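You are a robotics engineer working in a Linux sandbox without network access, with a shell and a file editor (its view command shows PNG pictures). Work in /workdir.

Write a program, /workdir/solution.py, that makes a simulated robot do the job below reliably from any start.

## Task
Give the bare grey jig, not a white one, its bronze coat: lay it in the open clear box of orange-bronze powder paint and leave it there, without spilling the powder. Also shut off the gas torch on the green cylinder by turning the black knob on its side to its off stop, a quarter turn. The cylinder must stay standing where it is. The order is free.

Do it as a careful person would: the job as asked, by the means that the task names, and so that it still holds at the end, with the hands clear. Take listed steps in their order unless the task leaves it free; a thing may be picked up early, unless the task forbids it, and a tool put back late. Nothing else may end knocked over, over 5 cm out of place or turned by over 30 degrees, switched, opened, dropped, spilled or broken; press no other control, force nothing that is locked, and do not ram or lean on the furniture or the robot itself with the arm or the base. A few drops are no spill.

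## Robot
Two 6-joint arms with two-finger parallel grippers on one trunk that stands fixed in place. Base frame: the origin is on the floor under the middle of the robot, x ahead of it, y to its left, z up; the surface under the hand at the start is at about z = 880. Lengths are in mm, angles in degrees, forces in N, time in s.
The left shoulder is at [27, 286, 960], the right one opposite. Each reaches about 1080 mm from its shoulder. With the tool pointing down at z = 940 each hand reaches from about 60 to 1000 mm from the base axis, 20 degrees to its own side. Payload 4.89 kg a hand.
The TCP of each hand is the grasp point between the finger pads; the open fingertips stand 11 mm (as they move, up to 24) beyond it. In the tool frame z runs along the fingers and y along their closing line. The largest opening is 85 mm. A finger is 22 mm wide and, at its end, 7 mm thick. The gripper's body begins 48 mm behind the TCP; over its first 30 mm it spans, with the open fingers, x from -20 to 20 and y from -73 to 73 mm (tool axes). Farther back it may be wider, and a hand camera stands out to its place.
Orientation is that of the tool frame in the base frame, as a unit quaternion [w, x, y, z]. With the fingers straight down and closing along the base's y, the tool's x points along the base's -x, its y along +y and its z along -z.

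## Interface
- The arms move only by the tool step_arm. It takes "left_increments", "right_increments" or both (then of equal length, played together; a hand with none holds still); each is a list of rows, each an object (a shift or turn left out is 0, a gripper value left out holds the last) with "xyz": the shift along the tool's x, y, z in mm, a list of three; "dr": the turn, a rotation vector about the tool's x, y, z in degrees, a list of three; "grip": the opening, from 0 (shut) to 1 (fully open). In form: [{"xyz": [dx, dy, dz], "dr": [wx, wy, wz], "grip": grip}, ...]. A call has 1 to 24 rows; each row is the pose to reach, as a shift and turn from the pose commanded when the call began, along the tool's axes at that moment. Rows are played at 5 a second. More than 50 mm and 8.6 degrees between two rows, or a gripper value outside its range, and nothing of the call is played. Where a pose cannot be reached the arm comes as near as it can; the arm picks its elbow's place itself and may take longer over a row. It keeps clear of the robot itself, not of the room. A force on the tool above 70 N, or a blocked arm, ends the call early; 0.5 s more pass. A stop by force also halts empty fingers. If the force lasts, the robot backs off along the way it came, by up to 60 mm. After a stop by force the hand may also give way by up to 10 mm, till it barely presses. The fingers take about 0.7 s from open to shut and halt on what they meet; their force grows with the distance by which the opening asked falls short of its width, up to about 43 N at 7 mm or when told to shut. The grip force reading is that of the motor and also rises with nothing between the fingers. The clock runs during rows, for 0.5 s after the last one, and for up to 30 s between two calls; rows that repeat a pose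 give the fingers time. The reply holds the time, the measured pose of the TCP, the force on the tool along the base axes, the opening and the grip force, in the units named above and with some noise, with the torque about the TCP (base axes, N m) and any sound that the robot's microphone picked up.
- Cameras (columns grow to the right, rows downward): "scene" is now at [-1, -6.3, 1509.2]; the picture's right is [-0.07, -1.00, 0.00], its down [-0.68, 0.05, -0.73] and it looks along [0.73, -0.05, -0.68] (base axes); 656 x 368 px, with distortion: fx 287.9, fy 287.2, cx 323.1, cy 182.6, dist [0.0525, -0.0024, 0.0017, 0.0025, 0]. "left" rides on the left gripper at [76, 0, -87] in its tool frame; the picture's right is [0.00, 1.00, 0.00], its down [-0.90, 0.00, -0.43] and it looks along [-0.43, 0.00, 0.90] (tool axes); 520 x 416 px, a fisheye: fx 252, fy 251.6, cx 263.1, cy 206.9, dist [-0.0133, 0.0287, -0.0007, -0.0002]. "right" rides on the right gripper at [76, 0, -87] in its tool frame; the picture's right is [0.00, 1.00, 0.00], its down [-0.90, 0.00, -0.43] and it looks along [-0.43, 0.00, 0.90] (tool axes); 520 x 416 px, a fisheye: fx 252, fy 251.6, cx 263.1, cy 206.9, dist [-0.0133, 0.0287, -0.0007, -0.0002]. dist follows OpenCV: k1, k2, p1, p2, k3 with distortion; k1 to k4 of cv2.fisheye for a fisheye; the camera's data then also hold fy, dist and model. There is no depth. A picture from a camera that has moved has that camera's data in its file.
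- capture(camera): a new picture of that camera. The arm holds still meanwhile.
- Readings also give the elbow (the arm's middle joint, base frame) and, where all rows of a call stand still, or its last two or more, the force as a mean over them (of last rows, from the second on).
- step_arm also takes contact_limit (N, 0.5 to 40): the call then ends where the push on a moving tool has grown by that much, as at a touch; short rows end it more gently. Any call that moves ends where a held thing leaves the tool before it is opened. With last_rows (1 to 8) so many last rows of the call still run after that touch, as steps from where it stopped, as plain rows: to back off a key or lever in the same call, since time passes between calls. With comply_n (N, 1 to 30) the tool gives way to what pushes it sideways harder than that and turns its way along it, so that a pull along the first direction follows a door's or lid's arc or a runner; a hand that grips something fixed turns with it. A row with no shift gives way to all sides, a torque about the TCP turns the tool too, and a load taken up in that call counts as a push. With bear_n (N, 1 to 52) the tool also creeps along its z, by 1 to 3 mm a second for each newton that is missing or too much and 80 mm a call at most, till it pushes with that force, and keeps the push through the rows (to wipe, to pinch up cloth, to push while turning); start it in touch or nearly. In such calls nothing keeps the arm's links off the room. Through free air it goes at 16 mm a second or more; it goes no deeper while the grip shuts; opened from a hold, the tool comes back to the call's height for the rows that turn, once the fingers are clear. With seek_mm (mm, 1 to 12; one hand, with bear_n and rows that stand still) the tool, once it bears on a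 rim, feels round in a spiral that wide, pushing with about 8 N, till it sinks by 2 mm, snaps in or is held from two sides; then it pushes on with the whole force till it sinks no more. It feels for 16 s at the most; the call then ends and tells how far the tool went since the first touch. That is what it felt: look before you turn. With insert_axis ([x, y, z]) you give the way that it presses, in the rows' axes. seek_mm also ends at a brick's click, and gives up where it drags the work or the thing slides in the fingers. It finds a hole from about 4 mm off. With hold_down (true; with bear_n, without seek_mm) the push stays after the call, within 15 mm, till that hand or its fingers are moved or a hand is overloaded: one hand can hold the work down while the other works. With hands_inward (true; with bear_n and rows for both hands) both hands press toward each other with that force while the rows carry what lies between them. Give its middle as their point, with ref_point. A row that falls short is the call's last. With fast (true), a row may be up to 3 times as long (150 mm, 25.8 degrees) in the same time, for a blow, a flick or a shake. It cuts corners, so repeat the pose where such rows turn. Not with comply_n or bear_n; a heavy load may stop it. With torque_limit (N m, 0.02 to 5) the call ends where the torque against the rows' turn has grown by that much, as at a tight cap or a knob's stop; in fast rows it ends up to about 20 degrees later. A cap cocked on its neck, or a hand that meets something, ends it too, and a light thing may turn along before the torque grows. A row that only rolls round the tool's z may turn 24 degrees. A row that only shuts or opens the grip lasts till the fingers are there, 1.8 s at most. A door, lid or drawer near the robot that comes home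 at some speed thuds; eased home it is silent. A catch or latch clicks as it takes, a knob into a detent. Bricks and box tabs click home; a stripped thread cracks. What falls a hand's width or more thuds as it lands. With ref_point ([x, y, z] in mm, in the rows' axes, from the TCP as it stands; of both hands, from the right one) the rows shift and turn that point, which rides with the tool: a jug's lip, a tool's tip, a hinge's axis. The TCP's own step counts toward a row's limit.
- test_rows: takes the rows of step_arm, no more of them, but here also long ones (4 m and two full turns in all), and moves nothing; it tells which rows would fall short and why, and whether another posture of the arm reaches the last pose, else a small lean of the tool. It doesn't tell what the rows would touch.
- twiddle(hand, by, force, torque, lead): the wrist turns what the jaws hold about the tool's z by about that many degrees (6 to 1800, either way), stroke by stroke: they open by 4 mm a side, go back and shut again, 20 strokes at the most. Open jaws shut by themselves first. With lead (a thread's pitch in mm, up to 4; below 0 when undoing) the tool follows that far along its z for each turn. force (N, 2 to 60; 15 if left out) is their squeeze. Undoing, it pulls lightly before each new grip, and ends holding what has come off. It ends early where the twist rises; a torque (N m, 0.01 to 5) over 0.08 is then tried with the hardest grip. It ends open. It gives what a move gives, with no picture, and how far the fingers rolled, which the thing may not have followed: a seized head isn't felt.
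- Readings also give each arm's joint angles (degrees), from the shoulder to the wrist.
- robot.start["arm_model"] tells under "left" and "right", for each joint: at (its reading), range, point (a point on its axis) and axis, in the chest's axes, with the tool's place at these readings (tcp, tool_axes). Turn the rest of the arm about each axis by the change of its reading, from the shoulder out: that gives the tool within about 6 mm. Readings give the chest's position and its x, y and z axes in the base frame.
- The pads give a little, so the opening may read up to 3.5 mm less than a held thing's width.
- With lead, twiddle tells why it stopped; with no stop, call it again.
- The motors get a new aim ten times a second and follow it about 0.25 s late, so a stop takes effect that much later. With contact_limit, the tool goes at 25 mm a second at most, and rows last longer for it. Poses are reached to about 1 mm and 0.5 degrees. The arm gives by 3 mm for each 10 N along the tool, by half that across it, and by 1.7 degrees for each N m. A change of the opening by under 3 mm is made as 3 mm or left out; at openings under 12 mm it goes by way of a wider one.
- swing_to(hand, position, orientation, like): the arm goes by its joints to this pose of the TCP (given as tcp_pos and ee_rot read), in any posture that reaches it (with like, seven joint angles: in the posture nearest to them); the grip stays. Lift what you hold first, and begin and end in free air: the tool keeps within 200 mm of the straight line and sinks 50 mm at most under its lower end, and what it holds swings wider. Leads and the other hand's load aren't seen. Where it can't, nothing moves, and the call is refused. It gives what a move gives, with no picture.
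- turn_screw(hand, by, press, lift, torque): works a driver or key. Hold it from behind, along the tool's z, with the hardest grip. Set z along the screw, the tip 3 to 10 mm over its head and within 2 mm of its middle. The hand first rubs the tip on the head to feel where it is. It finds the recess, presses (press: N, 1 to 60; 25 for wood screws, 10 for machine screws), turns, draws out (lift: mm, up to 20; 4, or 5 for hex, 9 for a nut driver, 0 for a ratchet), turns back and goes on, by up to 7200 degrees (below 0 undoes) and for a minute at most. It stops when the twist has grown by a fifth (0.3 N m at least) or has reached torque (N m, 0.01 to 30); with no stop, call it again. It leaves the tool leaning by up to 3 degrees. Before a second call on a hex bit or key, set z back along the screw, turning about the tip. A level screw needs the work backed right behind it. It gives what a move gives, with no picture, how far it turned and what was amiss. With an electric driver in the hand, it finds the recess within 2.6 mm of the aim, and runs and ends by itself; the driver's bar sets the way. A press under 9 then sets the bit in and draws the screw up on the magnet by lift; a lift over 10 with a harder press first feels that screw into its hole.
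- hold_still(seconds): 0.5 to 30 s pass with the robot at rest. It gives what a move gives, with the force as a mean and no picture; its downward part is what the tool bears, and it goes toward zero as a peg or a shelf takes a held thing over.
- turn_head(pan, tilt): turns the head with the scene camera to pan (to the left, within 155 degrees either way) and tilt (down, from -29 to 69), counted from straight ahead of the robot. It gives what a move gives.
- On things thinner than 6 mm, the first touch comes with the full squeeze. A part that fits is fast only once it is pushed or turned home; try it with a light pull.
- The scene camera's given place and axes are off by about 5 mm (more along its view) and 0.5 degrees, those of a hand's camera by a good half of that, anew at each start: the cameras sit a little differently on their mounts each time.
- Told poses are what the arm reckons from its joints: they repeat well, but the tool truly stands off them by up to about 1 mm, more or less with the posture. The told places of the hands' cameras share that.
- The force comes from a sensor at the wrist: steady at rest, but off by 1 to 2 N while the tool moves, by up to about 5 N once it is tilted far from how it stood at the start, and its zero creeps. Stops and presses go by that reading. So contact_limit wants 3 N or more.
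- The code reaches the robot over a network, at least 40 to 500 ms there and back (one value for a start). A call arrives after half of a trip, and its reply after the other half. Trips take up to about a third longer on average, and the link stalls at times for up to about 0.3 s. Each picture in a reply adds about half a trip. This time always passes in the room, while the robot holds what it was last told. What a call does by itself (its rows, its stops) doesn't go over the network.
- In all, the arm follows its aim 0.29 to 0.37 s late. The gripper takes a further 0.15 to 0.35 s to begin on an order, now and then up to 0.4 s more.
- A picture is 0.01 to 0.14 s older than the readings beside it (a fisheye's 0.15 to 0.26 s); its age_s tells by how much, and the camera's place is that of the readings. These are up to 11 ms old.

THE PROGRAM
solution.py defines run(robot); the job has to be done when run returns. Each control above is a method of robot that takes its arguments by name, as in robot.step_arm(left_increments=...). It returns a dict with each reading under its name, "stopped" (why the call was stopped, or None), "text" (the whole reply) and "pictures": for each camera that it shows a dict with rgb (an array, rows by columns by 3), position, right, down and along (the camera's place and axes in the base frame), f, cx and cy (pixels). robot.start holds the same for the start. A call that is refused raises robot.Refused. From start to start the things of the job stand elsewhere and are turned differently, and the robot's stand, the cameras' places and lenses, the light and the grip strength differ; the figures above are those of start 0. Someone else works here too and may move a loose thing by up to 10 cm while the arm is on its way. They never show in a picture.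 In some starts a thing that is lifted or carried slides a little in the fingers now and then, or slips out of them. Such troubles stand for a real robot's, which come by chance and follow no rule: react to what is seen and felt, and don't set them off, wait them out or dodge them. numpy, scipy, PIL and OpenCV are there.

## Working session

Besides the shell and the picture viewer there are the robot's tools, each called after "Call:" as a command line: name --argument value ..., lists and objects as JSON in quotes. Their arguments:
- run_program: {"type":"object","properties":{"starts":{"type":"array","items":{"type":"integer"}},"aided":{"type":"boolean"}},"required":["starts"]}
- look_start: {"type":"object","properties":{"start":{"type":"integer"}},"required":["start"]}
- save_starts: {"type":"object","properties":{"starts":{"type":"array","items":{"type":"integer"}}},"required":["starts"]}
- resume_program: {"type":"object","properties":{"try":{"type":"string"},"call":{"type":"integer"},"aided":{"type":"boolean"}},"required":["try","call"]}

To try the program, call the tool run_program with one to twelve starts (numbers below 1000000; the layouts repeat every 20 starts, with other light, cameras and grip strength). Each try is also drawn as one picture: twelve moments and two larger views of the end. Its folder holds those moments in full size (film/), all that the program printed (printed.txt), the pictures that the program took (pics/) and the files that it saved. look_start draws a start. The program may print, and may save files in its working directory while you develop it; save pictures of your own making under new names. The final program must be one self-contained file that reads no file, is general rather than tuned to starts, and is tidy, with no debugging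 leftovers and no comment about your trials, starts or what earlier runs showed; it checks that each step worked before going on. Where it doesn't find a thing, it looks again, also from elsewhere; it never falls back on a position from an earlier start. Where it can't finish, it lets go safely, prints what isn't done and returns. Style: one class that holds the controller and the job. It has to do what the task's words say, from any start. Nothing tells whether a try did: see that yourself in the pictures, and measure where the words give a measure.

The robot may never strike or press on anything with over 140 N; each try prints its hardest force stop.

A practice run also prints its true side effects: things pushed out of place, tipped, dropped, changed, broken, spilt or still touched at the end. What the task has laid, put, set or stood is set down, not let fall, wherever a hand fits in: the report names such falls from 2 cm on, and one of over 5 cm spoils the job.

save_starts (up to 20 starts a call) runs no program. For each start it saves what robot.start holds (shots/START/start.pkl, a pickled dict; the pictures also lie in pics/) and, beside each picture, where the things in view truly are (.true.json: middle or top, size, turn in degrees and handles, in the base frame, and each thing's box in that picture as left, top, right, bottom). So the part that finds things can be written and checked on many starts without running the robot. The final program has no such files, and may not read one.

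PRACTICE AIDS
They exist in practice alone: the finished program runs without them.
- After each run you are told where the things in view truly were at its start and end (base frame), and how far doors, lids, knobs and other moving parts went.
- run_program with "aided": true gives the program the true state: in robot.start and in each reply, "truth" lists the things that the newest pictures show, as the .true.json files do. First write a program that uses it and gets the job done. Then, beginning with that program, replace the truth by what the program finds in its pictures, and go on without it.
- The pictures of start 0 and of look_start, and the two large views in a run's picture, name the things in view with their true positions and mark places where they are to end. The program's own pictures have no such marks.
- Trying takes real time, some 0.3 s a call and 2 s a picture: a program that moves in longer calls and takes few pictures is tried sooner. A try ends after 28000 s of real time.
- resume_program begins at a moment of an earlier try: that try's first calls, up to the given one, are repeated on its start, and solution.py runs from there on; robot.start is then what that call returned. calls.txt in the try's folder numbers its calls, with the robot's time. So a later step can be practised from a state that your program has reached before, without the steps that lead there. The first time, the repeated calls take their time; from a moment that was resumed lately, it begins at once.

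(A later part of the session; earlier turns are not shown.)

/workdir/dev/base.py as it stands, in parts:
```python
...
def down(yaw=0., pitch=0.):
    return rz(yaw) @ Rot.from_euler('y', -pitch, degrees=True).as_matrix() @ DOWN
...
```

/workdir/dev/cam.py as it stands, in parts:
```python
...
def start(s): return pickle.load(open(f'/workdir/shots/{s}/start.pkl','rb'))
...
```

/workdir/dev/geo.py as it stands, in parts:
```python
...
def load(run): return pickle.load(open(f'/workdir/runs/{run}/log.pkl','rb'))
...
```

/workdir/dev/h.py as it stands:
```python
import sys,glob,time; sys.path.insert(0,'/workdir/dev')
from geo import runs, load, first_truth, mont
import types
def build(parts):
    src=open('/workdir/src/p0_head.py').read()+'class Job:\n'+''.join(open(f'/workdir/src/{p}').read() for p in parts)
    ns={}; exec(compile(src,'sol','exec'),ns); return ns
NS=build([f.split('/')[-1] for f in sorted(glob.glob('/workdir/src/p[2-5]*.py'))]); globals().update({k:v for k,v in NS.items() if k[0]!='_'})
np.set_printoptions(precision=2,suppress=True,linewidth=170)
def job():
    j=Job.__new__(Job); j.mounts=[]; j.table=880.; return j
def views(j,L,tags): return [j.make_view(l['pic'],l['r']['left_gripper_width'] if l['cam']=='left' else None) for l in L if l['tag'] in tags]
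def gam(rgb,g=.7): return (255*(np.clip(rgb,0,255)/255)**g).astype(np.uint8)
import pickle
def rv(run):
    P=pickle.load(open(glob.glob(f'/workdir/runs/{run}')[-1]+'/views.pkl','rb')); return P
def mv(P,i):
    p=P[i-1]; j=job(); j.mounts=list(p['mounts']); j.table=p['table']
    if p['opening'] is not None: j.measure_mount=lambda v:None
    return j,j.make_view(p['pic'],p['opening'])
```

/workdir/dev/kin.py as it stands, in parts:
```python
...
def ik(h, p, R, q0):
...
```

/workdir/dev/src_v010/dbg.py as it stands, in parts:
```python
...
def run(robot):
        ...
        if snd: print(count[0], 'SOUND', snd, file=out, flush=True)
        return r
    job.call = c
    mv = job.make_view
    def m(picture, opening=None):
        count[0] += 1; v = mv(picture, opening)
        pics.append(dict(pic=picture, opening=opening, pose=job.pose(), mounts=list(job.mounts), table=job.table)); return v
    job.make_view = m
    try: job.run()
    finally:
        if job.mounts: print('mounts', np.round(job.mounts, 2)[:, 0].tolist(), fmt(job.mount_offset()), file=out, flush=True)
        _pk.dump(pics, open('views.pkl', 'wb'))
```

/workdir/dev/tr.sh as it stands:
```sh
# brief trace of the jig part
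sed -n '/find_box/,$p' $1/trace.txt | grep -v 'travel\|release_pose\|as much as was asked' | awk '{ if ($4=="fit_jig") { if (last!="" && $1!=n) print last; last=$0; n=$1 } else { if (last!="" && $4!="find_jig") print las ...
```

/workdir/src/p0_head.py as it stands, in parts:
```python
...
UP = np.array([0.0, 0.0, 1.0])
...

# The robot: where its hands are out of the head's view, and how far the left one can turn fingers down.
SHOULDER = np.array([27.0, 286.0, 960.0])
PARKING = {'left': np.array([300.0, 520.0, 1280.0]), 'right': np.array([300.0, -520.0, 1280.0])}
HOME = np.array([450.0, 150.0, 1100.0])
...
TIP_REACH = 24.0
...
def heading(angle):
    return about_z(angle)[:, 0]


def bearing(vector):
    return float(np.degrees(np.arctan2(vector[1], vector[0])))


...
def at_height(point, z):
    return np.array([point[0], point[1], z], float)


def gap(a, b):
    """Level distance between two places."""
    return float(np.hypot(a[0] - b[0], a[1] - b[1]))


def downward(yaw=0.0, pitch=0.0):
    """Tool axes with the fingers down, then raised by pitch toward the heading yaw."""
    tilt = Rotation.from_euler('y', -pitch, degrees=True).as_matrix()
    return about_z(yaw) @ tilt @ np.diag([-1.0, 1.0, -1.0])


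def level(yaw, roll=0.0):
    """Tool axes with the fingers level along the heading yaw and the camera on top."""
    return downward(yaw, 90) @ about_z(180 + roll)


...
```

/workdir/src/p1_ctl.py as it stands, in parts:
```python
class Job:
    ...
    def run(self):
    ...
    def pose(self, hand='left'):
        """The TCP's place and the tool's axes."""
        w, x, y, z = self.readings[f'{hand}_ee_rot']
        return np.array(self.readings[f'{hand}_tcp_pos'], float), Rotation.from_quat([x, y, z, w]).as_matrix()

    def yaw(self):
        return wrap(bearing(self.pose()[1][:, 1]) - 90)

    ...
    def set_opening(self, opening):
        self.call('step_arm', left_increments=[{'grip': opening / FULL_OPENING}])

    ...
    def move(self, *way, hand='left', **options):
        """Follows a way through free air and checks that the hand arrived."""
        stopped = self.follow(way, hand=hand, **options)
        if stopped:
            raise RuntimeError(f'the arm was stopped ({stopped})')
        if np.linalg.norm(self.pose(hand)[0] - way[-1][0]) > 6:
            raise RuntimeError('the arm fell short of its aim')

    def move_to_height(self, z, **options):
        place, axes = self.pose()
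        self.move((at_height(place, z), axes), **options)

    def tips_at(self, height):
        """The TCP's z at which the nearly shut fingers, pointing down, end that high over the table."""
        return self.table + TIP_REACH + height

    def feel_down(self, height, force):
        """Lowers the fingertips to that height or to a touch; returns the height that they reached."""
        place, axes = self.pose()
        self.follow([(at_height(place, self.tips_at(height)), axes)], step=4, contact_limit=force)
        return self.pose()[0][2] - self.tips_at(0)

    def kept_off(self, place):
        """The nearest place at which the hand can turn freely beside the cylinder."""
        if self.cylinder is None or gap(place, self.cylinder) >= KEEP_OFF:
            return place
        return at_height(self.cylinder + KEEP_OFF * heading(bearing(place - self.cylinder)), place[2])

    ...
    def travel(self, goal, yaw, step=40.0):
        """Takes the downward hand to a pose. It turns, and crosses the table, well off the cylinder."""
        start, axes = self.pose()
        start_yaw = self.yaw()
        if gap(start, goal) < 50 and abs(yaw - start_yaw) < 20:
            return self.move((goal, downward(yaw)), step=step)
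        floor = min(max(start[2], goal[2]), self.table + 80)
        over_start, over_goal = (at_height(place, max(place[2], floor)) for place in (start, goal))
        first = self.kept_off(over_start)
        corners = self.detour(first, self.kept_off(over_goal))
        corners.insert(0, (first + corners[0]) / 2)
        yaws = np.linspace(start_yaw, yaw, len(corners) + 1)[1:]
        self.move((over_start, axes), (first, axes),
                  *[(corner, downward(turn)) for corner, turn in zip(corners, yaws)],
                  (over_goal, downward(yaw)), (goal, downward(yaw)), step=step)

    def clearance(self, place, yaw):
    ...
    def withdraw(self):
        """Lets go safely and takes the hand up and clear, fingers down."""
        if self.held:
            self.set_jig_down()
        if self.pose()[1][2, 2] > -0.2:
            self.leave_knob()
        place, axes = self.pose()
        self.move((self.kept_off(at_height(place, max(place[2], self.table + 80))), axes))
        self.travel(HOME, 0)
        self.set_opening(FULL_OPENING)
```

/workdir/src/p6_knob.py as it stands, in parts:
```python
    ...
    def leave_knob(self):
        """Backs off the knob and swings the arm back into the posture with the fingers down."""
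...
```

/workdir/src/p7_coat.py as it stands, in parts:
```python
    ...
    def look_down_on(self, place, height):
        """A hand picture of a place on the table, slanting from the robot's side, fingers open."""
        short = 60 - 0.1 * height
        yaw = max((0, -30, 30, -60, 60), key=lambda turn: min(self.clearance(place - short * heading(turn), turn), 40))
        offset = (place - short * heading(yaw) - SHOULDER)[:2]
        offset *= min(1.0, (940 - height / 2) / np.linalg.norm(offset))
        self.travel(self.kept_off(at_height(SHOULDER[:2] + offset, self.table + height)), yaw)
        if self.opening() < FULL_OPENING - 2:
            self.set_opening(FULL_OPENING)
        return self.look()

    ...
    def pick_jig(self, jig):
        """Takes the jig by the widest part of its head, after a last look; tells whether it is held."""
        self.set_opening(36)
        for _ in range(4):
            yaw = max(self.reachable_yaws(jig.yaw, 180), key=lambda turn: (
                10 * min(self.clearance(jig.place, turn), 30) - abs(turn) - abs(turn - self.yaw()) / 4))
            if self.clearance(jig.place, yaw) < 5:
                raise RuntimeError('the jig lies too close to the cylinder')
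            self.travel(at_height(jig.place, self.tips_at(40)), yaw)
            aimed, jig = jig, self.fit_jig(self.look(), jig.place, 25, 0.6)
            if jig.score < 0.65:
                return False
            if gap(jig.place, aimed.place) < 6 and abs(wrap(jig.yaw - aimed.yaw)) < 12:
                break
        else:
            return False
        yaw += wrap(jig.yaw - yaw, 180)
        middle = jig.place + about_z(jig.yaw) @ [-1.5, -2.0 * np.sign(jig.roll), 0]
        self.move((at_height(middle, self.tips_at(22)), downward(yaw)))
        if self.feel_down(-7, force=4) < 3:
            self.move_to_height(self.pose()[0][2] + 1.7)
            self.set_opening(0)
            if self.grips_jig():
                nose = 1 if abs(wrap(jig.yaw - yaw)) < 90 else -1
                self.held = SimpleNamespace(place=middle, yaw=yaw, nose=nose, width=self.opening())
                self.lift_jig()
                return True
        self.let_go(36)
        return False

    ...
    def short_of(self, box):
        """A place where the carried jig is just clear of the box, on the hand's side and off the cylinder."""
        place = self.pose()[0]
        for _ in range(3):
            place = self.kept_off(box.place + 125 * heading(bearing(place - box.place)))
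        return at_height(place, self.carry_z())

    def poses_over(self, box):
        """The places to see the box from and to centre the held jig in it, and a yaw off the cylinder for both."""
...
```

Call:
run_program --starts '[127,110,115,117,118,119]'

```text
start 127: the program ran to its end; ended at 204 s after 89 calls; force stops 0; side effects: none; picture: runs/012_start127/film.png
truly, at the start (base frame, mm): bare jig middle [460.0, -67.0, 883.0], turned 122.0 degrees; bronze powder box middle [802.0, 85.0, 896.0], turned -84.0 degrees; gas valve knob middle [761.0, -32.0, 1076.0], turned to 90.0 degrees (shut 0.0, open 180.0); igniter button middle [762.0, -69.0, 1096.0], slid to -0.0 (shut 0.0, open 5.0)
truly, at the end (base frame, mm): bare jig middle [800.0, 86.0, 890.0], turned 96.0 degrees; bronze powder box middle [802.0, 85.0, 896.0], turned -84.0 degrees; gas valve knob middle [761.0, -32.0, 1076.0], turned to -0.0 degrees (shut 0.0, open 180.0); locking forceps middle [694.0, 242.0, 886.0], turned -76.0 degrees; forceps ring handle middle [706.0, 263.0, 885.0], turned to 0.0 degrees (shut 0.0, open 24.0); jig middle [732.0, 136.0, 889.0], turned -76.0 degrees; gas torch middle [769.0, -62.0, 1109.0], turned -75.0 degrees; propane cylinder middle [766.0, -54.0, 963.0], turned -75.0 degrees; powder box latch middle [795.0, 151.0, 891.0], turned to 115.0 degrees (shut 0.0, open 115.0); bronze powder box lid middle [665.0, -130.0, 881.0], turned -70.0 degrees; powder box latch middle [810.0, 20.0, 891.0], turned to 115.0 degrees (shut 0.0, open 115.0)
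truly, parts that move: gas valve knob turns from 0 (shut) to 180 (open) degrees: 90 at the start, -0 to 90 on the way, -0 at the end; igniter button slides from 0 (shut) to 5 (open) mm: -0 at the start, -0 to -0 on the way, -0 at the end; forceps ring handle turns from 0 (shut) to 24 (open) degrees: 0 at the start, 0 to 0 on the way, 0 at the end; powder box latch turns from 0 (shut) to 115 (open) degrees: 115 at the start, 115 to 115 on the way, 115 at the end; powder box latch turns from 0 (shut) to 115 (open) degrees: 115 at the start, 115 to 115 on the way, 115 at the end; injector plunger slides from 0 (shut) to 125 (open) mm: -0 at the start, -0 to -0 on the way, -0 at the end; powder box latch turns from 0 (shut) to 115 (open) degrees: 115 at the start, -0 to 115 on the way, 115 at the end; powder box latch turns from 0 (shut) to 115 (open) degrees: -0 at the start, -0 to -0 on the way, -0 at the end
Done: shutting off the torch.
Done: laying the bare jig in the bronze powder.

start 110: the program ran to its end; ended at 162 s after 89 calls; force stops 0; side effects: none; picture: runs/012_start110/film.png
truly, at the start (base frame, mm): bare jig middle [526.0, 10.0, 883.0], turned -9.0 degrees; bronze powder box middle [780.0, 67.0, 896.0], turned 164.0 degrees; gas valve knob middle [711.0, -82.0, 1076.0], turned to 90.0 degrees (shut 0.0, open 180.0); igniter button middle [712.0, -119.0, 1096.0], slid to -0.0 (shut 0.0, open 5.0); gas torch middle [719.0, -112.0, 1109.0], turned -75.0 degrees; propane cylinder middle [716.0, -104.0, 963.0], turned -75.0 degrees; bronze powder box lid middle [615.0, -180.0, 881.0], turned -70.0 degrees; jig middle [632.0, -350.0, 887.0], turned -85.0 degrees; teaspoon middle [585.0, -370.0, 887.0], turned -82.0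 degrees; jig middle [663.0, -348.0, 887.0], turned -89.0 degrees; jig tray middle [670.0, -385.0, 887.0], turned -86.0 degrees; jig middle [639.0, -417.0, 887.0], turned -81.0 degrees; jig middle [669.0, -415.0, 887.0], turned -87.0 degrees
truly, at the end (base frame, mm): bare jig middle [778.0, 65.0, 889.0], turned -15.0 degrees; bronze powder box middle [780.0, 67.0, 896.0], turned 164.0 degrees; gas valve knob middle [711.0, -82.0, 1076.0], turned to 0.0 degrees (shut 0.0, open 180.0); locking forceps middle [644.0, 192.0, 886.0], turned -76.0 degrees; forceps ring handle middle [656.0, 213.0, 885.0], turned to 0.0 degrees (shut 0.0, open 24.0); jig middle [682.0, 86.0, 889.0], turned -76.0 degrees; powder box latch middle [716.0, 85.0, 891.0], turned to 115.0 degrees (shut 0.0, open 115.0); gas torch middle [719.0, -112.0, 1109.0], turned -75.0 degrees; igniter button middle [712.0, -119.0, 1096.0], slid to -0.0 (shut 0.0, open 5.0); propane cylinder middle [717.0, -104.0, 963.0], turned -75.0 degrees; powder box latch middle [820.0, 223.0, 902.0], turned to -0.0 degrees (shut 0.0, open 115.0); bronze powder box lid middle [615.0, -180.0, 881.0], turned -70.0 degrees; pearl white powder box lid middle [816.0, 273.0, 903.0], turned -86.0 degrees; bead string middle [635.0, 485.0, 896.0], turned -89.0 degrees; bead string middle [635.0, 481.0, 888.0], turned -89.0 degrees; pearl white powder box middle [816.0, 273.0, 890.0], turned -86.0 degrees
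truly, parts that move: gas valve knob turns from 0 (shut) to 180 (open) degrees: 90 at the start, -0 to 90 on the way, 0 at the end; igniter button slides from 0 (shut) to 5 (open) mm: -0 at the start, -0 to -0 on the way, -0 at the end; forceps ring handle turns from 0 (shut) to 24 (open) degrees: 0 at the start, 0 to 0 on the way, 0 at the end; powder box latch turns from 0 (shut) to 115 (open) degrees: 115 at the start, -0 to 115 on the way, -0 at the end; powder box latch turns from 0 (shut) to 115 (open) degrees: 115 at the start, 115 to 115 on the way, 115 at the end; powder box latch turns from 0 (shut) to 115 (open) degrees: 115 at the start, 115 to 115 on the way, 115 at the end; injector plunger slides from 0 (shut) to 125 (open) mm: -0 at the start, -0 to -0 on the way, -0 at the end; powder box latch turns from 0 (shut) to 115 (open) degrees: -0 at the start, -0 to -0 on the way, -0 at the end
Done: shutting off the torch.
Done: laying the bare jig in the bronze powder.

start 115: the program ran to its end; ended at 165 s after 89 calls; force stops 0; side effects: none; picture: runs/012_start115/film.png
truly, at the start (base frame, mm): bare jig middle [402.0, 76.0, 888.0], turned -19.0 degrees; bronze powder box middle [835.0, 163.0, 896.0], turned 106.0 degrees; locking forceps middle [694.0, 242.0, 886.0], turned -76.0 degrees; forceps ring handle middle [706.0, 263.0, 885.0], turned to 0.0 degrees (shut 0.0, open 24.0); gas torch middle [769.0, -62.0, 1109.0], turned -75.0 degrees; bead string middle [685.0, 535.0, 896.0], turned -89.0 degrees
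truly, at the end (base frame, mm): bare jig middle [833.0, 165.0, 893.0], turned -68.0 degrees; bronze powder box middle [835.0, 163.0, 896.0], turned 106.0 degrees; gas valve knob middle [761.0, -31.0, 1076.0], turned to -0.0 degrees (shut 0.0, open 180.0); locking forceps middle [694.0, 242.0, 886.0], turned -76.0 degrees; forceps ring handle middle [706.0, 263.0, 885.0], turned to 0.0 degrees (shut 0.0, open 24.0); jig middle [732.0, 136.0, 889.0], turned -76.0 degrees; gas torch middle [769.0, -62.0, 1109.0], turned -75.0 degrees; propane cylinder middle [767.0, -54.0, 963.0], turned -75.0 degrees; bronze powder box lid middle [665.0, -130.0, 881.0], turned -70.0 degrees; powder box latch middle [817.0, 226.0, 891.0], turned to 115.0 degrees (shut 0.0, open 115.0)
truly, parts that move: forceps ring handle turns from 0 (shut) to 24 (open) degrees: 0 at the start, 0 to 0 on the way, 0 at the end; gas valve knob turns from 0 (shut) to 180 (open) degrees: 90 at the start, -0 to 90 on the way, -0 at the end; igniter button slides from 0 (shut) to 5 (open) mm: -0 at the start, -0 to -0 on the way, -0 at the end; powder box latch turns from 0 (shut) to 115 (open) degrees: 115 at the start, -0 to 115 on the way, 115 at the end; injector plunger slides from 0 (shut) to 125 (open) mm: -0 at the start, -0 to -0 on the way, -0 at the end; powder box latch turns from 0 (shut) to 115 (open) degrees: 115 at the start, 115 to 115 on the way, 115 at the end; powder box latch turns from 0 (shut) to 115 (open) degrees: 115 at the start, 115 to 115 on the way, 115 at the end; powder box latch turns from 0 (shut) to 115 (open) degrees: -0 at the start, -0 to -0 on the way, -0 at the end
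Done: shutting off the torch.
Done: laying the bare jig in the bronze powder.

start 117: the program ran to its end; ended at 190 s after 89 calls; force stops 0; side effects: none; picture: runs/012_start117/film.png
truly, at the start (base frame, mm): bare jig middle [585.0, 165.0, 883.0], turned 49.0 degrees; bronze powder box middle [867.0, 148.0, 896.0], turned 82.0 degrees; gas valve knob middle [811.0, -32.0, 1076.0], turned to 90.0 degrees (shut 0.0, open 180.0); gas torch middle [819.0, -62.0, 1109.0], turned -75.0 degrees; locking forceps middle [744.0, 242.0, 886.0], turned -76.0 degrees; bronze powder box lid middle [715.0, -130.0, 881.0], turned -70.0 degrees; forceps ring handle middle [756.0, 263.0, 885.0], turned to 0.0 degrees (shut 0.0, open 24.0)
truly, at the end (base frame, mm): bare jig middle [864.0, 145.0, 889.0], turned 82.0 degrees; bronze powder box middle [867.0, 148.0, 896.0], turned 82.0 degrees; gas valve knob middle [811.0, -32.0, 1076.0], turned to 0.0 degrees (shut 0.0, open 180.0); locking forceps middle [744.0, 242.0, 886.0], turned -76.0 degrees; forceps ring handle middle [756.0, 263.0, 885.0], turned to 0.0 degrees (shut 0.0, open 24.0); jig middle [782.0, 136.0, 889.0], turned -76.0 degrees; gas torch middle [819.0, -62.0, 1109.0], turned -75.0 degrees; igniter button middle [812.0, -69.0, 1096.0], slid to -0.0 (shut 0.0, open 5.0); propane cylinder middle [817.0, -54.0, 963.0], turned -75.0 degrees; bronze powder box lid middle [715.0, -130.0, 881.0], turned -70.0 degrees
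truly, parts that move: gas valve knob turns from 0 (shut) to 180 (open) degrees: 90 at the start, -0 to 90 on the way, 0 at the end; forceps ring handle turns from 0 (shut) to 24 (open) degrees: 0 at the start, 0 to 0 on the way, 0 at the end; igniter button slides from 0 (shut) to 5 (open) mm: -0 at the start, -0 to -0 on the way, -0 at the end; powder box latch turns from 0 (shut) to 115 (open) degrees: 115 at the start, 115 to 115 on the way, 115 at the end; powder box latch turns from 0 (shut) to 115 (open) degrees: 115 at the start, 115 to 115 on the way, 115 at the end; powder box latch turns from 0 (shut) to 115 (open) degrees: 115 at the start, 115 to 115 on the way, 115 at the end; injector plunger slides from 0 (shut) to 125 (open) mm: -0 at the start, -0 to -0 on the way, -0 at the end; powder box latch turns from 0 (shut) to 115 (open) degrees: -0 at the start, -0 to -0 on the way, -0 at the end
Done: shutting off the torch.
Done: laying the bare jig in the bronze powder.

start 118: the program ran to its end; ended at 169 s after 84 calls; force stops 0; side effects: none; picture: runs/012_start118/film.png
truly, at the start (base frame, mm): bare jig middle [538.0, -5.0, 883.0], turned 94.0 degrees; bronze powder box middle [852.0, 20.0, 896.0], turned -90.0 degrees; gas valve knob middle [761.0, -82.0, 1076.0], turned to 90.0 degrees (shut 0.0, open 180.0); igniter button middle [762.0, -119.0, 1096.0], slid to -0.0 (shut 0.0, open 5.0); gas torch middle [769.0, -112.0, 1109.0], turned -75.0 degrees; locking forceps middle [694.0, 192.0, 886.0], turned -76.0 degrees; forceps ring handle middle [706.0, 214.0, 885.0], turned to 0.0 degrees (shut 0.0, open 24.0); bronze powder box lid middle [665.0, -180.0, 881.0], turned -70.0 degrees; bead string middle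 [685.0, 485.0, 896.0], turned -89.0 degrees; bead string middle [685.0, 481.0, 888.0], turned -89.0 degrees; bead string middle [686.0, 494.0, 896.0], turned -89.0 degrees; propane cylinder middle [767.0, -104.0, 963.0], turned -75.0 degrees; microwave door middle [817.0, 547.0, 1026.0], turned to 0.0 degrees (shut 0.0, open 100.0); bead string middle [746.0, 486.0, 896.0], turned -89.0 degrees; bead string middle [746.0, 495.0, 896.0], turned -89.0 degrees; bead string middle [748.0, 482.0, 888.0], turned -89.0 degrees
truly, at the end (base frame, mm): bare jig middle [539.0, -6.0, 883.0], turned 94.0 degrees; bronze powder box middle [852.0, 20.0, 896.0], turned -90.0 degrees; gas valve knob middle [761.0, -81.0, 1076.0], turned to -0.0 degrees (shut 0.0, open 180.0); locking forceps middle [694.0, 192.0, 886.0], turned -76.0 degrees; forceps ring handle middle [706.0, 214.0, 885.0], turned to 0.0 degrees (shut 0.0, open 24.0); jig middle [732.0, 86.0, 889.0], turned -76.0 degrees; gas torch middle [770.0, -112.0, 1109.0], turned -75.0 degrees; propane cylinder middle [767.0, -103.0, 963.0], turned -75.0 degrees
truly, parts that move: gas valve knob turns from 0 (shut) to 180 (open) degrees: 90 at the start, -0 to 90 on the way, -0 at the end; igniter button slides from 0 (shut) to 5 (open) mm: -0 at the start, -0 to -0 on the way, -0 at the end; forceps ring handle turns from 0 (shut) to 24 (open) degrees: 0 at the start, 0 to 0 on the way, 0 at the end; microwave door turns from 0 (shut) to 100 (open) degrees: 0 at the start, 0 to 0 on the way, 0 at the end; bead box lid turns from 0 (shut) to 110 (open) degrees: -0 at the start, -0 to -0 on the way, -0 at the end; injector plunger slides from 0 (shut) to 125 (open) mm: -0 at the start, -0 to -0 on the way, -0 at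 the end; powder box latch turns from 0 (shut) to 115 (open) degrees: 115 at the start, 115 to 115 on the way, 115 at the end; powder box latch turns from 0 (shut) to 115 (open) degrees: 115 at the start, 115 to 115 on the way, 115 at the end
Done: shutting off the torch.
Not done: laying the bare jig in the bronze powder: the arm fell short of its aim

start 119: the program ran to its end; ended at 186 s after 89 calls; force stops 0; side effects: none; picture: runs/012_start119/film.png
truly, at the start (base frame, mm): bare jig middle [422.0, -103.0, 888.0], turned -175.0 degrees; bronze powder box middle [802.0, -15.0, 896.0], turned -84.0 degrees; gas valve knob middle [761.0, -132.0, 1076.0], turned to 90.0 degrees (shut 0.0, open 180.0); igniter button middle [762.0, -169.0, 1096.0], slid to -0.0 (shut 0.0, open 5.0); gas torch middle [769.0, -162.0, 1109.0], turned -75.0 degrees; propane cylinder middle [766.0, -154.0, 963.0], turned -75.0 degrees; bronze powder box lid middle [665.0, -230.0, 881.0], turned -70.0 degrees; jig middle [682.0, -400.0, 887.0], turned -85.0 degrees; teaspoon middle [635.0, -420.0, 887.0], turned -82.0 degrees; jig middle [713.0, -398.0, 887.0], turned -89.0 degrees; locking forceps middle [694.0, 142.0, 886.0], turned -76.0 degrees; forceps ring handle middle [706.0, 163.0, 885.0], turned to 0.0 degrees (shut 0.0, open 24.0); jig tray middle [720.0, -435.0, 887.0], turned -86.0 degrees; jig middle [732.0, 36.0, 889.0], turned -76.0 degrees
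truly, at the end (base frame, mm): bare jig middle [800.0, -13.0, 893.0], turned 93.0 degrees; bronze powder box middle [802.0, -15.0, 896.0], turned -84.0 degrees; gas valve knob middle [761.0, -131.0, 1076.0], turned to -0.0 degrees (shut 0.0, open 180.0); locking forceps middle [694.0, 142.0, 886.0], turned -76.0 degrees; forceps ring handle middle [706.0, 163.0, 885.0], turned to 0.0 degrees (shut 0.0, open 24.0); jig middle [732.0, 36.0, 889.0], turned -76.0 degrees; powder box latch middle [795.0, 51.0, 891.0], turned to 115.0 degrees (shut 0.0, open 115.0); bead string middle [685.0, 435.0, 896.0], turned -89.0 degrees; bead string middle [685.0, 431.0, 888.0], turned -89.0 degrees; gas torch middle [770.0, -162.0, 1109.0], turned -75.0 degrees
truly, parts that move: gas valve knob turns from 0 (shut) to 180 (open) degrees: 90 at the start, -0 to 90 on the way, -0 at the end; igniter button slides from 0 (shut) to 5 (open) mm: -0 at the start, -0 to -0 on the way, -0 at the end; forceps ring handle turns from 0 (shut) to 24 (open) degrees: 0 at the start, 0 to 0 on the way, 0 at the end; powder box latch turns from 0 (shut) to 115 (open) degrees: 115 at the start, 115 to 115 on the way, 115 at the end; powder box latch turns from 0 (shut) to 115 (open) degrees: 115 at the start, 115 to 115 on the way, 115 at the end; injector plunger slides from 0 (shut) to 125 (open) mm: -0 at the start, -0 to -0 on the way, -0 at the end; powder box latch turns from 0 (shut) to 115 (open) degrees: 115 at the start, 115 to 115 on the way, 115 at the end; powder box latch turns from 0 (shut) to 115 (open) degrees: -0 at the start, -0 to -0 on the way, -0 at the end
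Done: shutting off the torch.
Done: laying the bare jig in the bronze powder.
```

```bash
cd /workdir; sed -n '/find_box/,$p' runs/012_start118/trace.txt | grep -v 'fit_jig' | cut -c1-330; for s in 127 110 115 117 119; do echo == $s; sh dev/tr.sh runs/012_start$s | tail -9; done
```

```text
55 t107.9 p9 find_box  -> {place=[851.5, 18.0, 895.1] yaw=-90.00 score=0.87} w 85.3
56 t112.5 p9 travel ([488.0, 110.0, 1059.1],0) -> None w 85.3
59 t118.7 p10 travel ([488.0, 13.0, 959.1],0) -> None w 85.3
61 t119.9 p11 find_jig  -> {yaw=98.00 roll=-84 score=1.31 head=0.82 hook=0.81 place=[539.2, 14.0, 884.1] whiteness=-0.22 spread=24.69} w 85.3
63 t126.5 p11 travel ([539.2, 14.0, 943.1],-82.00) -> None w 36.0
67 STOPPED stopped in row 8 (left hand): the force on the tool changed by as much as was asked; the commanded pose now lies on the row's line, as far along as the tool got
67 t132.0 p12 feel_down (-7) -> -0.68 w 36.0
72 t139.2 p12 pick_jig  -> True w 17.7
73 t143.0 p12 travel ([734.9, 68.0, 960.1],-90.00) -> None w 17.7
75 TEXT ['left hand out of reach, approached as far as the arm can: row 10 (row 10: joint 3 at its end (1 is at the shoulder); short by 14.0 mm and 0.0 degrees)'] [864.9  36.8 959.2] [16.8, 70.7, 0.0, 4.4, 75.4, 90.1, -73.6]
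75 travel RAISED RuntimeError('the arm fell short of its aim')
75 lay_jig RAISED RuntimeError('the arm fell short of its aim')
78 t154.1 p12 travel ([537.8, 12.7, 960.1],-84.00) -> None w 17.7
79 STOPPED stopped in row 16 (left hand): the force on the tool changed by as much as was asked; the commanded pose now lies on the row's line, as far along as the tool go
79 t158.1 p12 feel_down (-5) -> 1.82 w 17.7
81 t161.6 p12 set_jig_down  -> None w 35.7
83 t166.9 p12 travel ([450.0, 150.0, 1100.0],0) -> None w 35.7
mounts [0.91, 0.83, 0.61, 0.65, 0.77, 0.77, 0.73, 0.85, 0.85] [0.0, 1.3, -2.1]
== 127
67 p12 feel_down (-7) -0.28 w 36.4
72 p12 pick_jig  True w 17.6
78 p13 spot_box  {[802.0, 85.5] yaw=-84.00 score=0.93} w 17.6
80 p13 feel_down (2) 5.92 w 17.6
82 p13 lay_jig  True w 24.8
86 p14 spot_box  {[805.0, 84.0] yaw=-84.00 score=0.77} w 84.8
86 p14 grey_in_powder  142 w 84.8
86 p14 jig_lies_in  True w 84.8
mounts [0.94, 0.91, 0.6, 0.61, 0.78, 0.79, 0.79, 0.76, 0.93, 0.81] [0.1, -1.3, 2.2]
== 110
67 p12 feel_down (-7) -1.47 w 36.4
72 p12 pick_jig  True w 17.6
78 p13 spot_box  {[779.5, 66.0] yaw=-15.00 score=0.87} w 17.6
80 p13 feel_down (2) 5.43 w 17.6
82 p13 lay_jig  True w 24.8
86 p14 spot_box  {[784.0, 64.5] yaw=-15.00 score=0.81} w 85.1
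86 p14 grey_in_powder  116 w 85.1
86 p14 jig_lies_in  True w 85.1
mounts [0.92, 0.81, 0.51, 0.64, 0.8, 0.79, 0.77, 0.82, 0.83, 0.82] [0.8, -0.6, 3.0]
== 115
67 p12 feel_down (-7) -0.25 w 36.4
72 p12 pick_jig  True w 9.5
78 p13 spot_box  {[835.0, 165.0] yaw=-75.00 score=0.89} w 9.5
80 p13 feel_down (2) 5.25 w 9.5
82 p13 lay_jig  True w 21.9
86 p14 spot_box  {[839.5, 165.0] yaw=-75.00 score=0.72} w 85.2
86 p14 grey_in_powder  350 w 85.2
86 p14 jig_lies_in  True w 85.2
mounts [0.97, 0.87, 0.57, 0.63, 0.8, 0.81, 0.79, 0.79, 0.94, 0.88] [-3.0, 0.8, 4.0]
== 117
67 p12 feel_down (-7) -1.66 w 36.3
72 p12 pick_jig  True w 17.6
78 p13 spot_box  {[866.5, 147.0] yaw=84.00 score=0.87} w 17.6
80 p13 feel_down (2) 4.34 w 17.6
82 p13 lay_jig  True w 25.4
86 p14 spot_box  {[872.5, 147.0] yaw=81.00 score=0.75} w 85.0
86 p14 grey_in_powder  212 w 85.0
86 p14 jig_lies_in  True w 85.0
mounts [0.95, 0.83, 0.69, 0.63, 0.79, 0.79, 0.78, 0.86, 0.91, 0.87] [-3.0, 0.8, 1.5]
== 119
67 p12 feel_down (-7) 0.01 w 35.8
72 p12 pick_jig  True w 9.6
78 p13 spot_box  {[802.0, -13.5] yaw=-84.00 score=0.91} w 9.6
80 p13 feel_down (2) 6.11 w 9.6
82 p13 lay_jig  True w 22.4
86 p14 spot_box  {[805.0, -15.0] yaw=-84.00 score=0.75} w 85.1
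86 p14 grey_in_powder  129 w 85.1
86 p14 jig_lies_in  True w 85.1
mounts [0.89, 0.81, 0.68, 0.58, 0.8, 0.79, 0.57, 0.8, 0.86, 0.79] [-2.1, -1.4, 0.3]
```

```bash
cd /workdir; ls dev; python - <<'E'
import pickle,numpy as np
s=pickle.load(open('shots/18/start.pkl','rb'))
import pprint; pprint.pprint(s['arm_model']['left'],width=180)
for i in range(20):
    s=pickle.load(open(f'shots/{i}/start.pkl','rb')); print(i,s['chest position'],end='; ')
E
```

```text
base.py
cam.py
e1.py
e2.py
e3.py
e4.py
fing.py
geo.py
h.py
kin.py
lg.py
mk.sh
mont.py
src_v010
t_bias.py
t_box.py
t_face.py
t_fl.py
t_j0.py
t_jig.py
t_jig2.py
t_neg.py
t_torch.py
tr.sh
{'at': [13.83, -6.93, 0.0, 77.66, 70.74, 89.98, 13.85],
 'axis': [[0.0, 0.0, -1.0], [0.239, 0.971, 0.0], [0.0, 0.0, 0.0], [0.239, 0.971, 0.0], [-0.239, -0.971, 0.0], [0.971, -0.239, 0.0002], [-0.0001, 0.0003, 1.0]],
 'point': [[60.0, 420.0, 0.0], [27.0, 286.0, 0.0], [27.0, 286.0, 0.0], [8.6, 425.5, 421.9], [367.9, 337.0, 551.3], [337.5, 213.7, 551.3], [434.6, 189.8, 451.3]],
 'range': [[-170.0, 170.0], [-95.0, 112.0], [0.0, 0.0], [2.0, 164.0], [-66.0, 273.0], [-170.0, 170.0], [-175.0, 175.0]],
 'slides': [False, False, False, False, False, False, False],
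 'tcp': [434.6, 189.7, 309.2],
 'tool_axes': [[-1.0, -0.0004, -0.0001], [-0.0004, 1.0, -0.0003], [0.0001, -0.0003, -1.0]]}
0 [-0.1, 0.2, 959.9]; 1 [0.1, -0.0, 960.1]; 2 [-0.1, 0.0, 960.1]; 3 [0.1, 0.1, 959.9]; 4 [-0.2, 0.0, 960.2]; 5 [-0.1, -0.0, 960.0]; 6 [0.1, 0.0, 960.1]; 7 [-0.0, -0.1, 959.8]; 8 [-0.1, 0.1, 959.9]; 9 [0.1, -0.1, 960.0]; 10 [0.1, 0.1, 959.9]; 11 [0.1, -0.1, 960.1]; 12 [0.1, -0.0, 960.0]; 13 [-0.0, -0.1, 960.0]; 14 [0.2, -0.2, 960.1]; 15 [-0.1, -0.1, 959.9]; 16 [-0.1, 0.0, 960.1]; 17 [0.1, -0.0, 960.1]; 18 [0.1, -0.0, 959.8]; 19 [-0.2, 0.1, 960.0]; 
```

```bash
cd /workdir; cat dev/kin.py
```

```text
import numpy as np, pickle
from scipy.spatial.transform import Rotation as Rot
from scipy.optimize import least_squares
M = pickle.load(open('/workdir/shots/0/start.pkl','rb'))['arm_model']
def fk(h, q):
    m = M[h]; R = np.eye(3); t = np.zeros(3); pts = []
    for i in range(7):
        p = np.array(m['point'][i]); a = np.array(m['axis'][i])
        pts.append(R @ p + t + [0,0,960])
        if np.linalg.norm(a) < .5: continue
        Ri = Rot.from_rotvec(a/np.linalg.norm(a) * np.radians(q[i] - m['at'][i])).as_matrix()
        t = R @ (p - Ri @ p) + t; R = R @ Ri
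    return R @ np.array(m['tcp']) + t + [0,0,960], R @ np.array(m['tool_axes']).T, pts
def ik(h, p, R, q0):
    rg = np.array(M[h]['range']); idx = [0,1,3,4,5,6]
    def f(x):
        q = np.zeros(7); q[idx] = x
        a, b, _ = fk(h, q)
        return np.r_[a - p, Rot.from_matrix(b.T @ R).as_rotvec(degrees=True) * 3]
    r = least_squares(f, np.clip(np.array(q0, float)[idx], rg[idx,0]+.1, rg[idx,1]-.1), bounds=(rg[idx,0], rg[idx,1]))
    q = np.zeros(7); q[idx] = r.x
    return q, np.abs(r.fun).max()
```

```bash
cd /workdir; cat > dev/t_reach.py <<'E'
from h import *
from kin import *
A=np.array([60.,420,0])
def ok(r,z,lean,b=-27,yaw=-90):
    p=at_height(A+r*heading(b),z); R=Rotation.from_rotvec(-lean*heading(b+90),degrees=True).as_matrix()@downward(yaw)
    q,e=ik('left',p,R,[17,60,0,25,85,90,17+yaw]); return e<.05 and q[3]>12, q
for z in (905,960,990,1030,1100,1180):
    out=[]
    for lean in (0,5,10,15,20,25):
        lo,hi=600,1100
        for _ in range(9):
            m=(lo+hi)/2
            if ok(m,z,lean)[0]: lo=m
            else: hi=m
        out.append(round(lo))
    print(z,out)
E
python dev/t_reach.py
```

```text
905 [900, 923, 946, 967, 987, 1006]
960 [885, 909, 932, 954, 976, 996]
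990 [875, 900, 923, 946, 968, 989]
1030 [860, 885, 909, 933, 955, 977]
1100 [828, 853, 878, 904, 928, 952]
1180 [780, 807, 833, 861, 887, 912]
```

```bash
cd /workdir; python - <<'E'
def sub(path, old, new):
    s=open(path).read(); assert s.count(old)==1, (path, old, s.count(old))
    open(path,'w').write(s.replace(old,new))
sub('src/p0_head.py','''# The robot: where its hands are out of the head's view, and how far the left one can turn fingers down.
SHOULDER = np.array([27.0, 286.0, 960.0])
''','''# The robot: its left arm's first axis, resting places for its hands, and the left hand's turns with fingers down.
ARM_AXIS = np.array([60.0, 420.0, 0.0])
''')
sub('src/p0_head.py','''def level(yaw, roll=0.0):
''','''def reach_at(z):
    """How far from the arm's first axis the hand gets with its fingers straight down."""
    return 860 - max(z - 990, 0) / 2


def hanging(place, yaw):
    """The pose with the fingers down at a place. Beyond the reach they lean outward, about their tips."""
    lean = np.clip((gap(place, ARM_AXIS) - reach_at(place[2])) / 4.5, 0, 25)
    axes = Rotation.from_rotvec(lean * heading(bearing(place - ARM_AXIS) - 90), degrees=True).as_matrix()
    axes = axes @ downward(yaw)
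    return place - TIP_REACH * (axes[:, 2] + UP), axes


def level(yaw, roll=0.0):
''')
sub('src/p1_ctl.py','''        start, axes = self.pose()
        start_yaw = self.yaw()
        if gap(start, goal) < 50 and abs(yaw - start_yaw) < 20:
            return self.move((goal, downward(yaw)), step=step)
''','''        start, start_yaw = self.pose()[0], self.yaw()
        if gap(start, goal) < 50 and abs(yaw - start_yaw) < 20:
            return self.move(hanging(goal, yaw), step=step)
''')
sub('src/p1_ctl.py','''        yaws = np.linspace(start_yaw, yaw, len(corners) + 1)[1:]
        self.move((over_start, axes), (first, axes),
                  *[(corner, downward(turn)) for corner, turn in zip(corners, yaws)],
                  (over_goal, downward(yaw)), (goal, downward(yaw)), step=step)
''','''        yaws = [start_yaw, *np.linspace(start_yaw, yaw, len(corners) + 1), yaw, yaw]
        self.move(*map(hanging, [over_start, first, *corners, over_goal, goal], yaws), step=step)
''')
sub('src/p1_ctl.py','''        if self.pose()[1][2, 2] > -0.2:
            self.leave_knob()
        place, axes = self.pose()
        self.move((self.kept_off(at_height(place, max(place[2], self.table + 80))), axes))
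        self.travel(HOME, 0)
''','''        place, axes = self.pose()
        if axes[2, 2] > -0.2:
            self.leave_knob()
        elif axes[2, 2] > -0.8:
            self.move((self.kept_off(place), axes))
        self.travel(HOME, 0)
''')
sub('src/p7_coat.py','''        offset = (place - short * heading(yaw) - SHOULDER)[:2]
        offset *= min(1.0, (940 - height / 2) / np.linalg.norm(offset))
        self.travel(self.kept_off(at_height(SHOULDER[:2] + offset, self.table + height)), yaw)
''','''        goal = at_height(place - short * heading(yaw), self.table + height)
        goal -= max(gap(goal, ARM_AXIS) - reach_at(goal[2]) - 50, 0) * heading(bearing(goal - ARM_AXIS))
        self.travel(self.kept_off(goal), yaw)
''')
sub('src/p7_coat.py','''        self.move((at_height(middle, self.tips_at(22)), downward(yaw)))
        if self.feel_down(-7, force=4) < 3:
''','''        self.move(hanging(at_height(middle, self.tips_at(22)), yaw))
        lean = np.hypot(*self.pose()[1][:2, 2])
        if self.feel_down(-7, force=4) < 3 + 27 * lean:
''')
s=open('src/dbg.py').read()
s=s.replace('''    try: job.run()
''','''    import os
    try: start = int(os.getcwd().split('start')[-1])
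    except ValueError: start = -1
    print('cwd', os.getcwd(), file=out)
    mode = start // 1000
    state = dict(done=False)
    def drop():
        state['done'] = True
        job.set_opening(30); job.set_opening(0)
        print('SIM drop at', job.pose()[0], file=out, flush=True)
        raise RuntimeError('the arm was stopped (held thing left)')
    if mode in (1, 2, 3, 4):
        lay = job.lay_jig
        def l(box):
            if state['done']: return lay(box)
            p = job.pose()[0]; porch = job.short_of(box); look, _, yaw = job.poses_over(box)
            if mode == 1: job.travel((p + porch) / 2, (job.yaw() + yaw) / 2, step=25); drop()
            job.travel(porch, yaw, step=25)
            if mode == 2: drop()
            if mode == 3: job.travel(porch * .65 + look * .35, yaw, step=25); drop()
            job.travel(look, yaw, step=25); drop()
        job.lay_jig = l
    if mode in (5, 6):
        name = 'find_box' if mode == 5 else 'find_jig'; fn = getattr(job, name)
        def g(*a):
            r = fn(*a)
            if not state['done']:
                state['done'] = True; r.place = r.place + 95 * heading(90 + 30 * (start % 7)); r.yaw += 20
            return r
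        setattr(job, name, g)
    try: job.run()
''')
open('src/dbg.py','w').write(s)
E
sh dev/mk.sh
```

```text
1025 solution.py
```

Call:
run_program --starts '[118,1000]'

```text
start 118: the program ran to its end; ended at 169 s after 87 calls; force stops 0; side effects: none; picture: runs/013_start118/film.png
truly, at the start (base frame, mm): bare jig middle [538.0, -5.0, 883.0], turned 94.0 degrees; bronze powder box middle [852.0, 20.0, 896.0], turned -90.0 degrees; gas valve knob middle [761.0, -82.0, 1076.0], turned to 90.0 degrees (shut 0.0, open 180.0); igniter button middle [762.0, -119.0, 1096.0], slid to -0.0 (shut 0.0, open 5.0); gas torch middle [769.0, -112.0, 1109.0], turned -75.0 degrees; locking forceps middle [694.0, 192.0, 886.0], turned -76.0 degrees; forceps ring handle middle [706.0, 214.0, 885.0], turned to 0.0 degrees (shut 0.0, open 24.0); bronze powder box lid middle [665.0, -180.0, 881.0], turned -70.0 degrees; bead string middle [685.0, 485.0, 896.0], turned -89.0 degrees; bead string middle [685.0, 481.0, 888.0], turned -89.0 degrees; bead string middle [686.0, 494.0, 896.0], turned -89.0 degrees; propane cylinder middle [767.0, -104.0, 963.0], turned -75.0 degrees; microwave door middle [817.0, 547.0, 1026.0], turned to 0.0 degrees (shut 0.0, open 100.0); bead string middle [746.0, 486.0, 896.0], turned -89.0 degrees; bead string middle [746.0, 495.0, 896.0], turned -89.0 degrees; bead string middle [748.0, 482.0, 888.0], turned -89.0 degrees
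truly, at the end (base frame, mm): bare jig middle [849.0, 18.0, 891.0], turned 91.0 degrees; bronze powder box middle [852.0, 20.0, 896.0], turned -90.0 degrees; gas valve knob middle [761.0, -81.0, 1076.0], turned to -0.0 degrees (shut 0.0, open 180.0); locking forceps middle [694.0, 192.0, 886.0], turned -76.0 degrees; forceps ring handle middle [706.0, 214.0, 885.0], turned to 0.0 degrees (shut 0.0, open 24.0); jig middle [732.0, 86.0, 889.0], turned -76.0 degrees; gas torch middle [770.0, -112.0, 1109.0], turned -75.0 degrees; propane cylinder middle [767.0, -103.0, 963.0], turned -75.0 degrees; bronze powder box lid middle [665.0, -180.0, 881.0], turned -70.0 degrees
truly, parts that move: gas valve knob turns from 0 (shut) to 180 (open) degrees: 90 at the start, -0 to 90 on the way, -0 at the end; igniter button slides from 0 (shut) to 5 (open) mm: -0 at the start, -0 to -0 on the way, -0 at the end; forceps ring handle turns from 0 (shut) to 24 (open) degrees: 0 at the start, 0 to 0 on the way, 0 at the end; microwave door turns from 0 (shut) to 100 (open) degrees: 0 at the start, 0 to 0 on the way, 0 at the end; bead box lid turns from 0 (shut) to 110 (open) degrees: -0 at the start, -0 to -0 on the way, -0 at the end; injector plunger slides from 0 (shut) to 125 (open) mm: -0 at the start, -0 to -0 on the way, -0 at the end; powder box latch turns from 0 (shut) to 115 (open) degrees: 115 at the start, 115 to 115 on the way, 115 at the end; powder box latch turns from 0 (shut) to 115 (open) degrees: 115 at the start, 115 to 115 on the way, 115 at the end
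Done: shutting off the torch.
Done: laying the bare jig in the bronze powder.

start 1000: the program ran to its end; ended at 251 s after 117 calls; force stops 0; side effects: none; picture: runs/013_start1000/film.png
truly, at the start (base frame, mm): bare jig middle [439.0, 129.0, 883.0], turned 63.0 degrees; bronze powder box middle [833.0, 0.0, 896.0], turned -81.0 degrees; gas valve knob middle [761.0, -132.0, 1076.0], turned to 90.0 degrees (shut 0.0, open 180.0)
truly, at the end (base frame, mm): bare jig middle [835.0, -5.0, 894.0], turned 107.0 degrees; bronze powder box middle [833.0, 0.0, 896.0], turned -81.0 degrees; gas valve knob middle [764.0, -129.0, 1076.0], turned to -0.0 degrees (shut 0.0, open 180.0); locking forceps middle [694.0, 142.0, 886.0], turned -76.0 degrees; forceps ring handle middle [706.0, 164.0, 885.0], turned to 0.0 degrees (shut 0.0, open 24.0); jig middle [732.0, 36.0, 889.0], turned -76.0 degrees; bead string middle [685.0, 435.0, 896.0], turned -89.0 degrees; bead string middle [685.0, 431.0, 888.0], turned -89.0 degrees; powder box latch middle [823.0, 65.0, 891.0], turned to 115.0 degrees (shut 0.0, open 115.0); gas torch middle [771.0, -160.0, 1109.0], turned -78.0 degrees
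truly, parts that move: gas valve knob turns from 0 (shut) to 180 (open) degrees: 90 at the start, -0 to 90 on the way, -0 at the end; forceps ring handle turns from 0 (shut) to 24 (open) degrees: 0 at the start, 0 to 0 on the way, 0 at the end; igniter button slides from 0 (shut) to 5 (open) mm: -0 at the start, -0 to -0 on the way, -0 at the end; powder box latch turns from 0 (shut) to 115 (open) degrees: 115 at the start, 115 to 115 on the way, 115 at the end; powder box latch turns from 0 (shut) to 115 (open) degrees: 115 at the start, 115 to 115 on the way, 115 at the end; injector plunger slides from 0 (shut) to 125 (open) mm: -0 at the start, -0 to -0 on the way, -0 at the end; powder box latch turns from 0 (shut) to 115 (open) degrees: 115 at the start, 115 to 115 on the way, 115 at the end; powder box latch turns from 0 (shut) to 115 (open) degrees: -0 at the start, -0 to -0 on the way, -0 at the end
Done: shutting off the torch.
The jig slipped out of the fingers; looking for it.
Done: laying the bare jig in the bronze powder.
```

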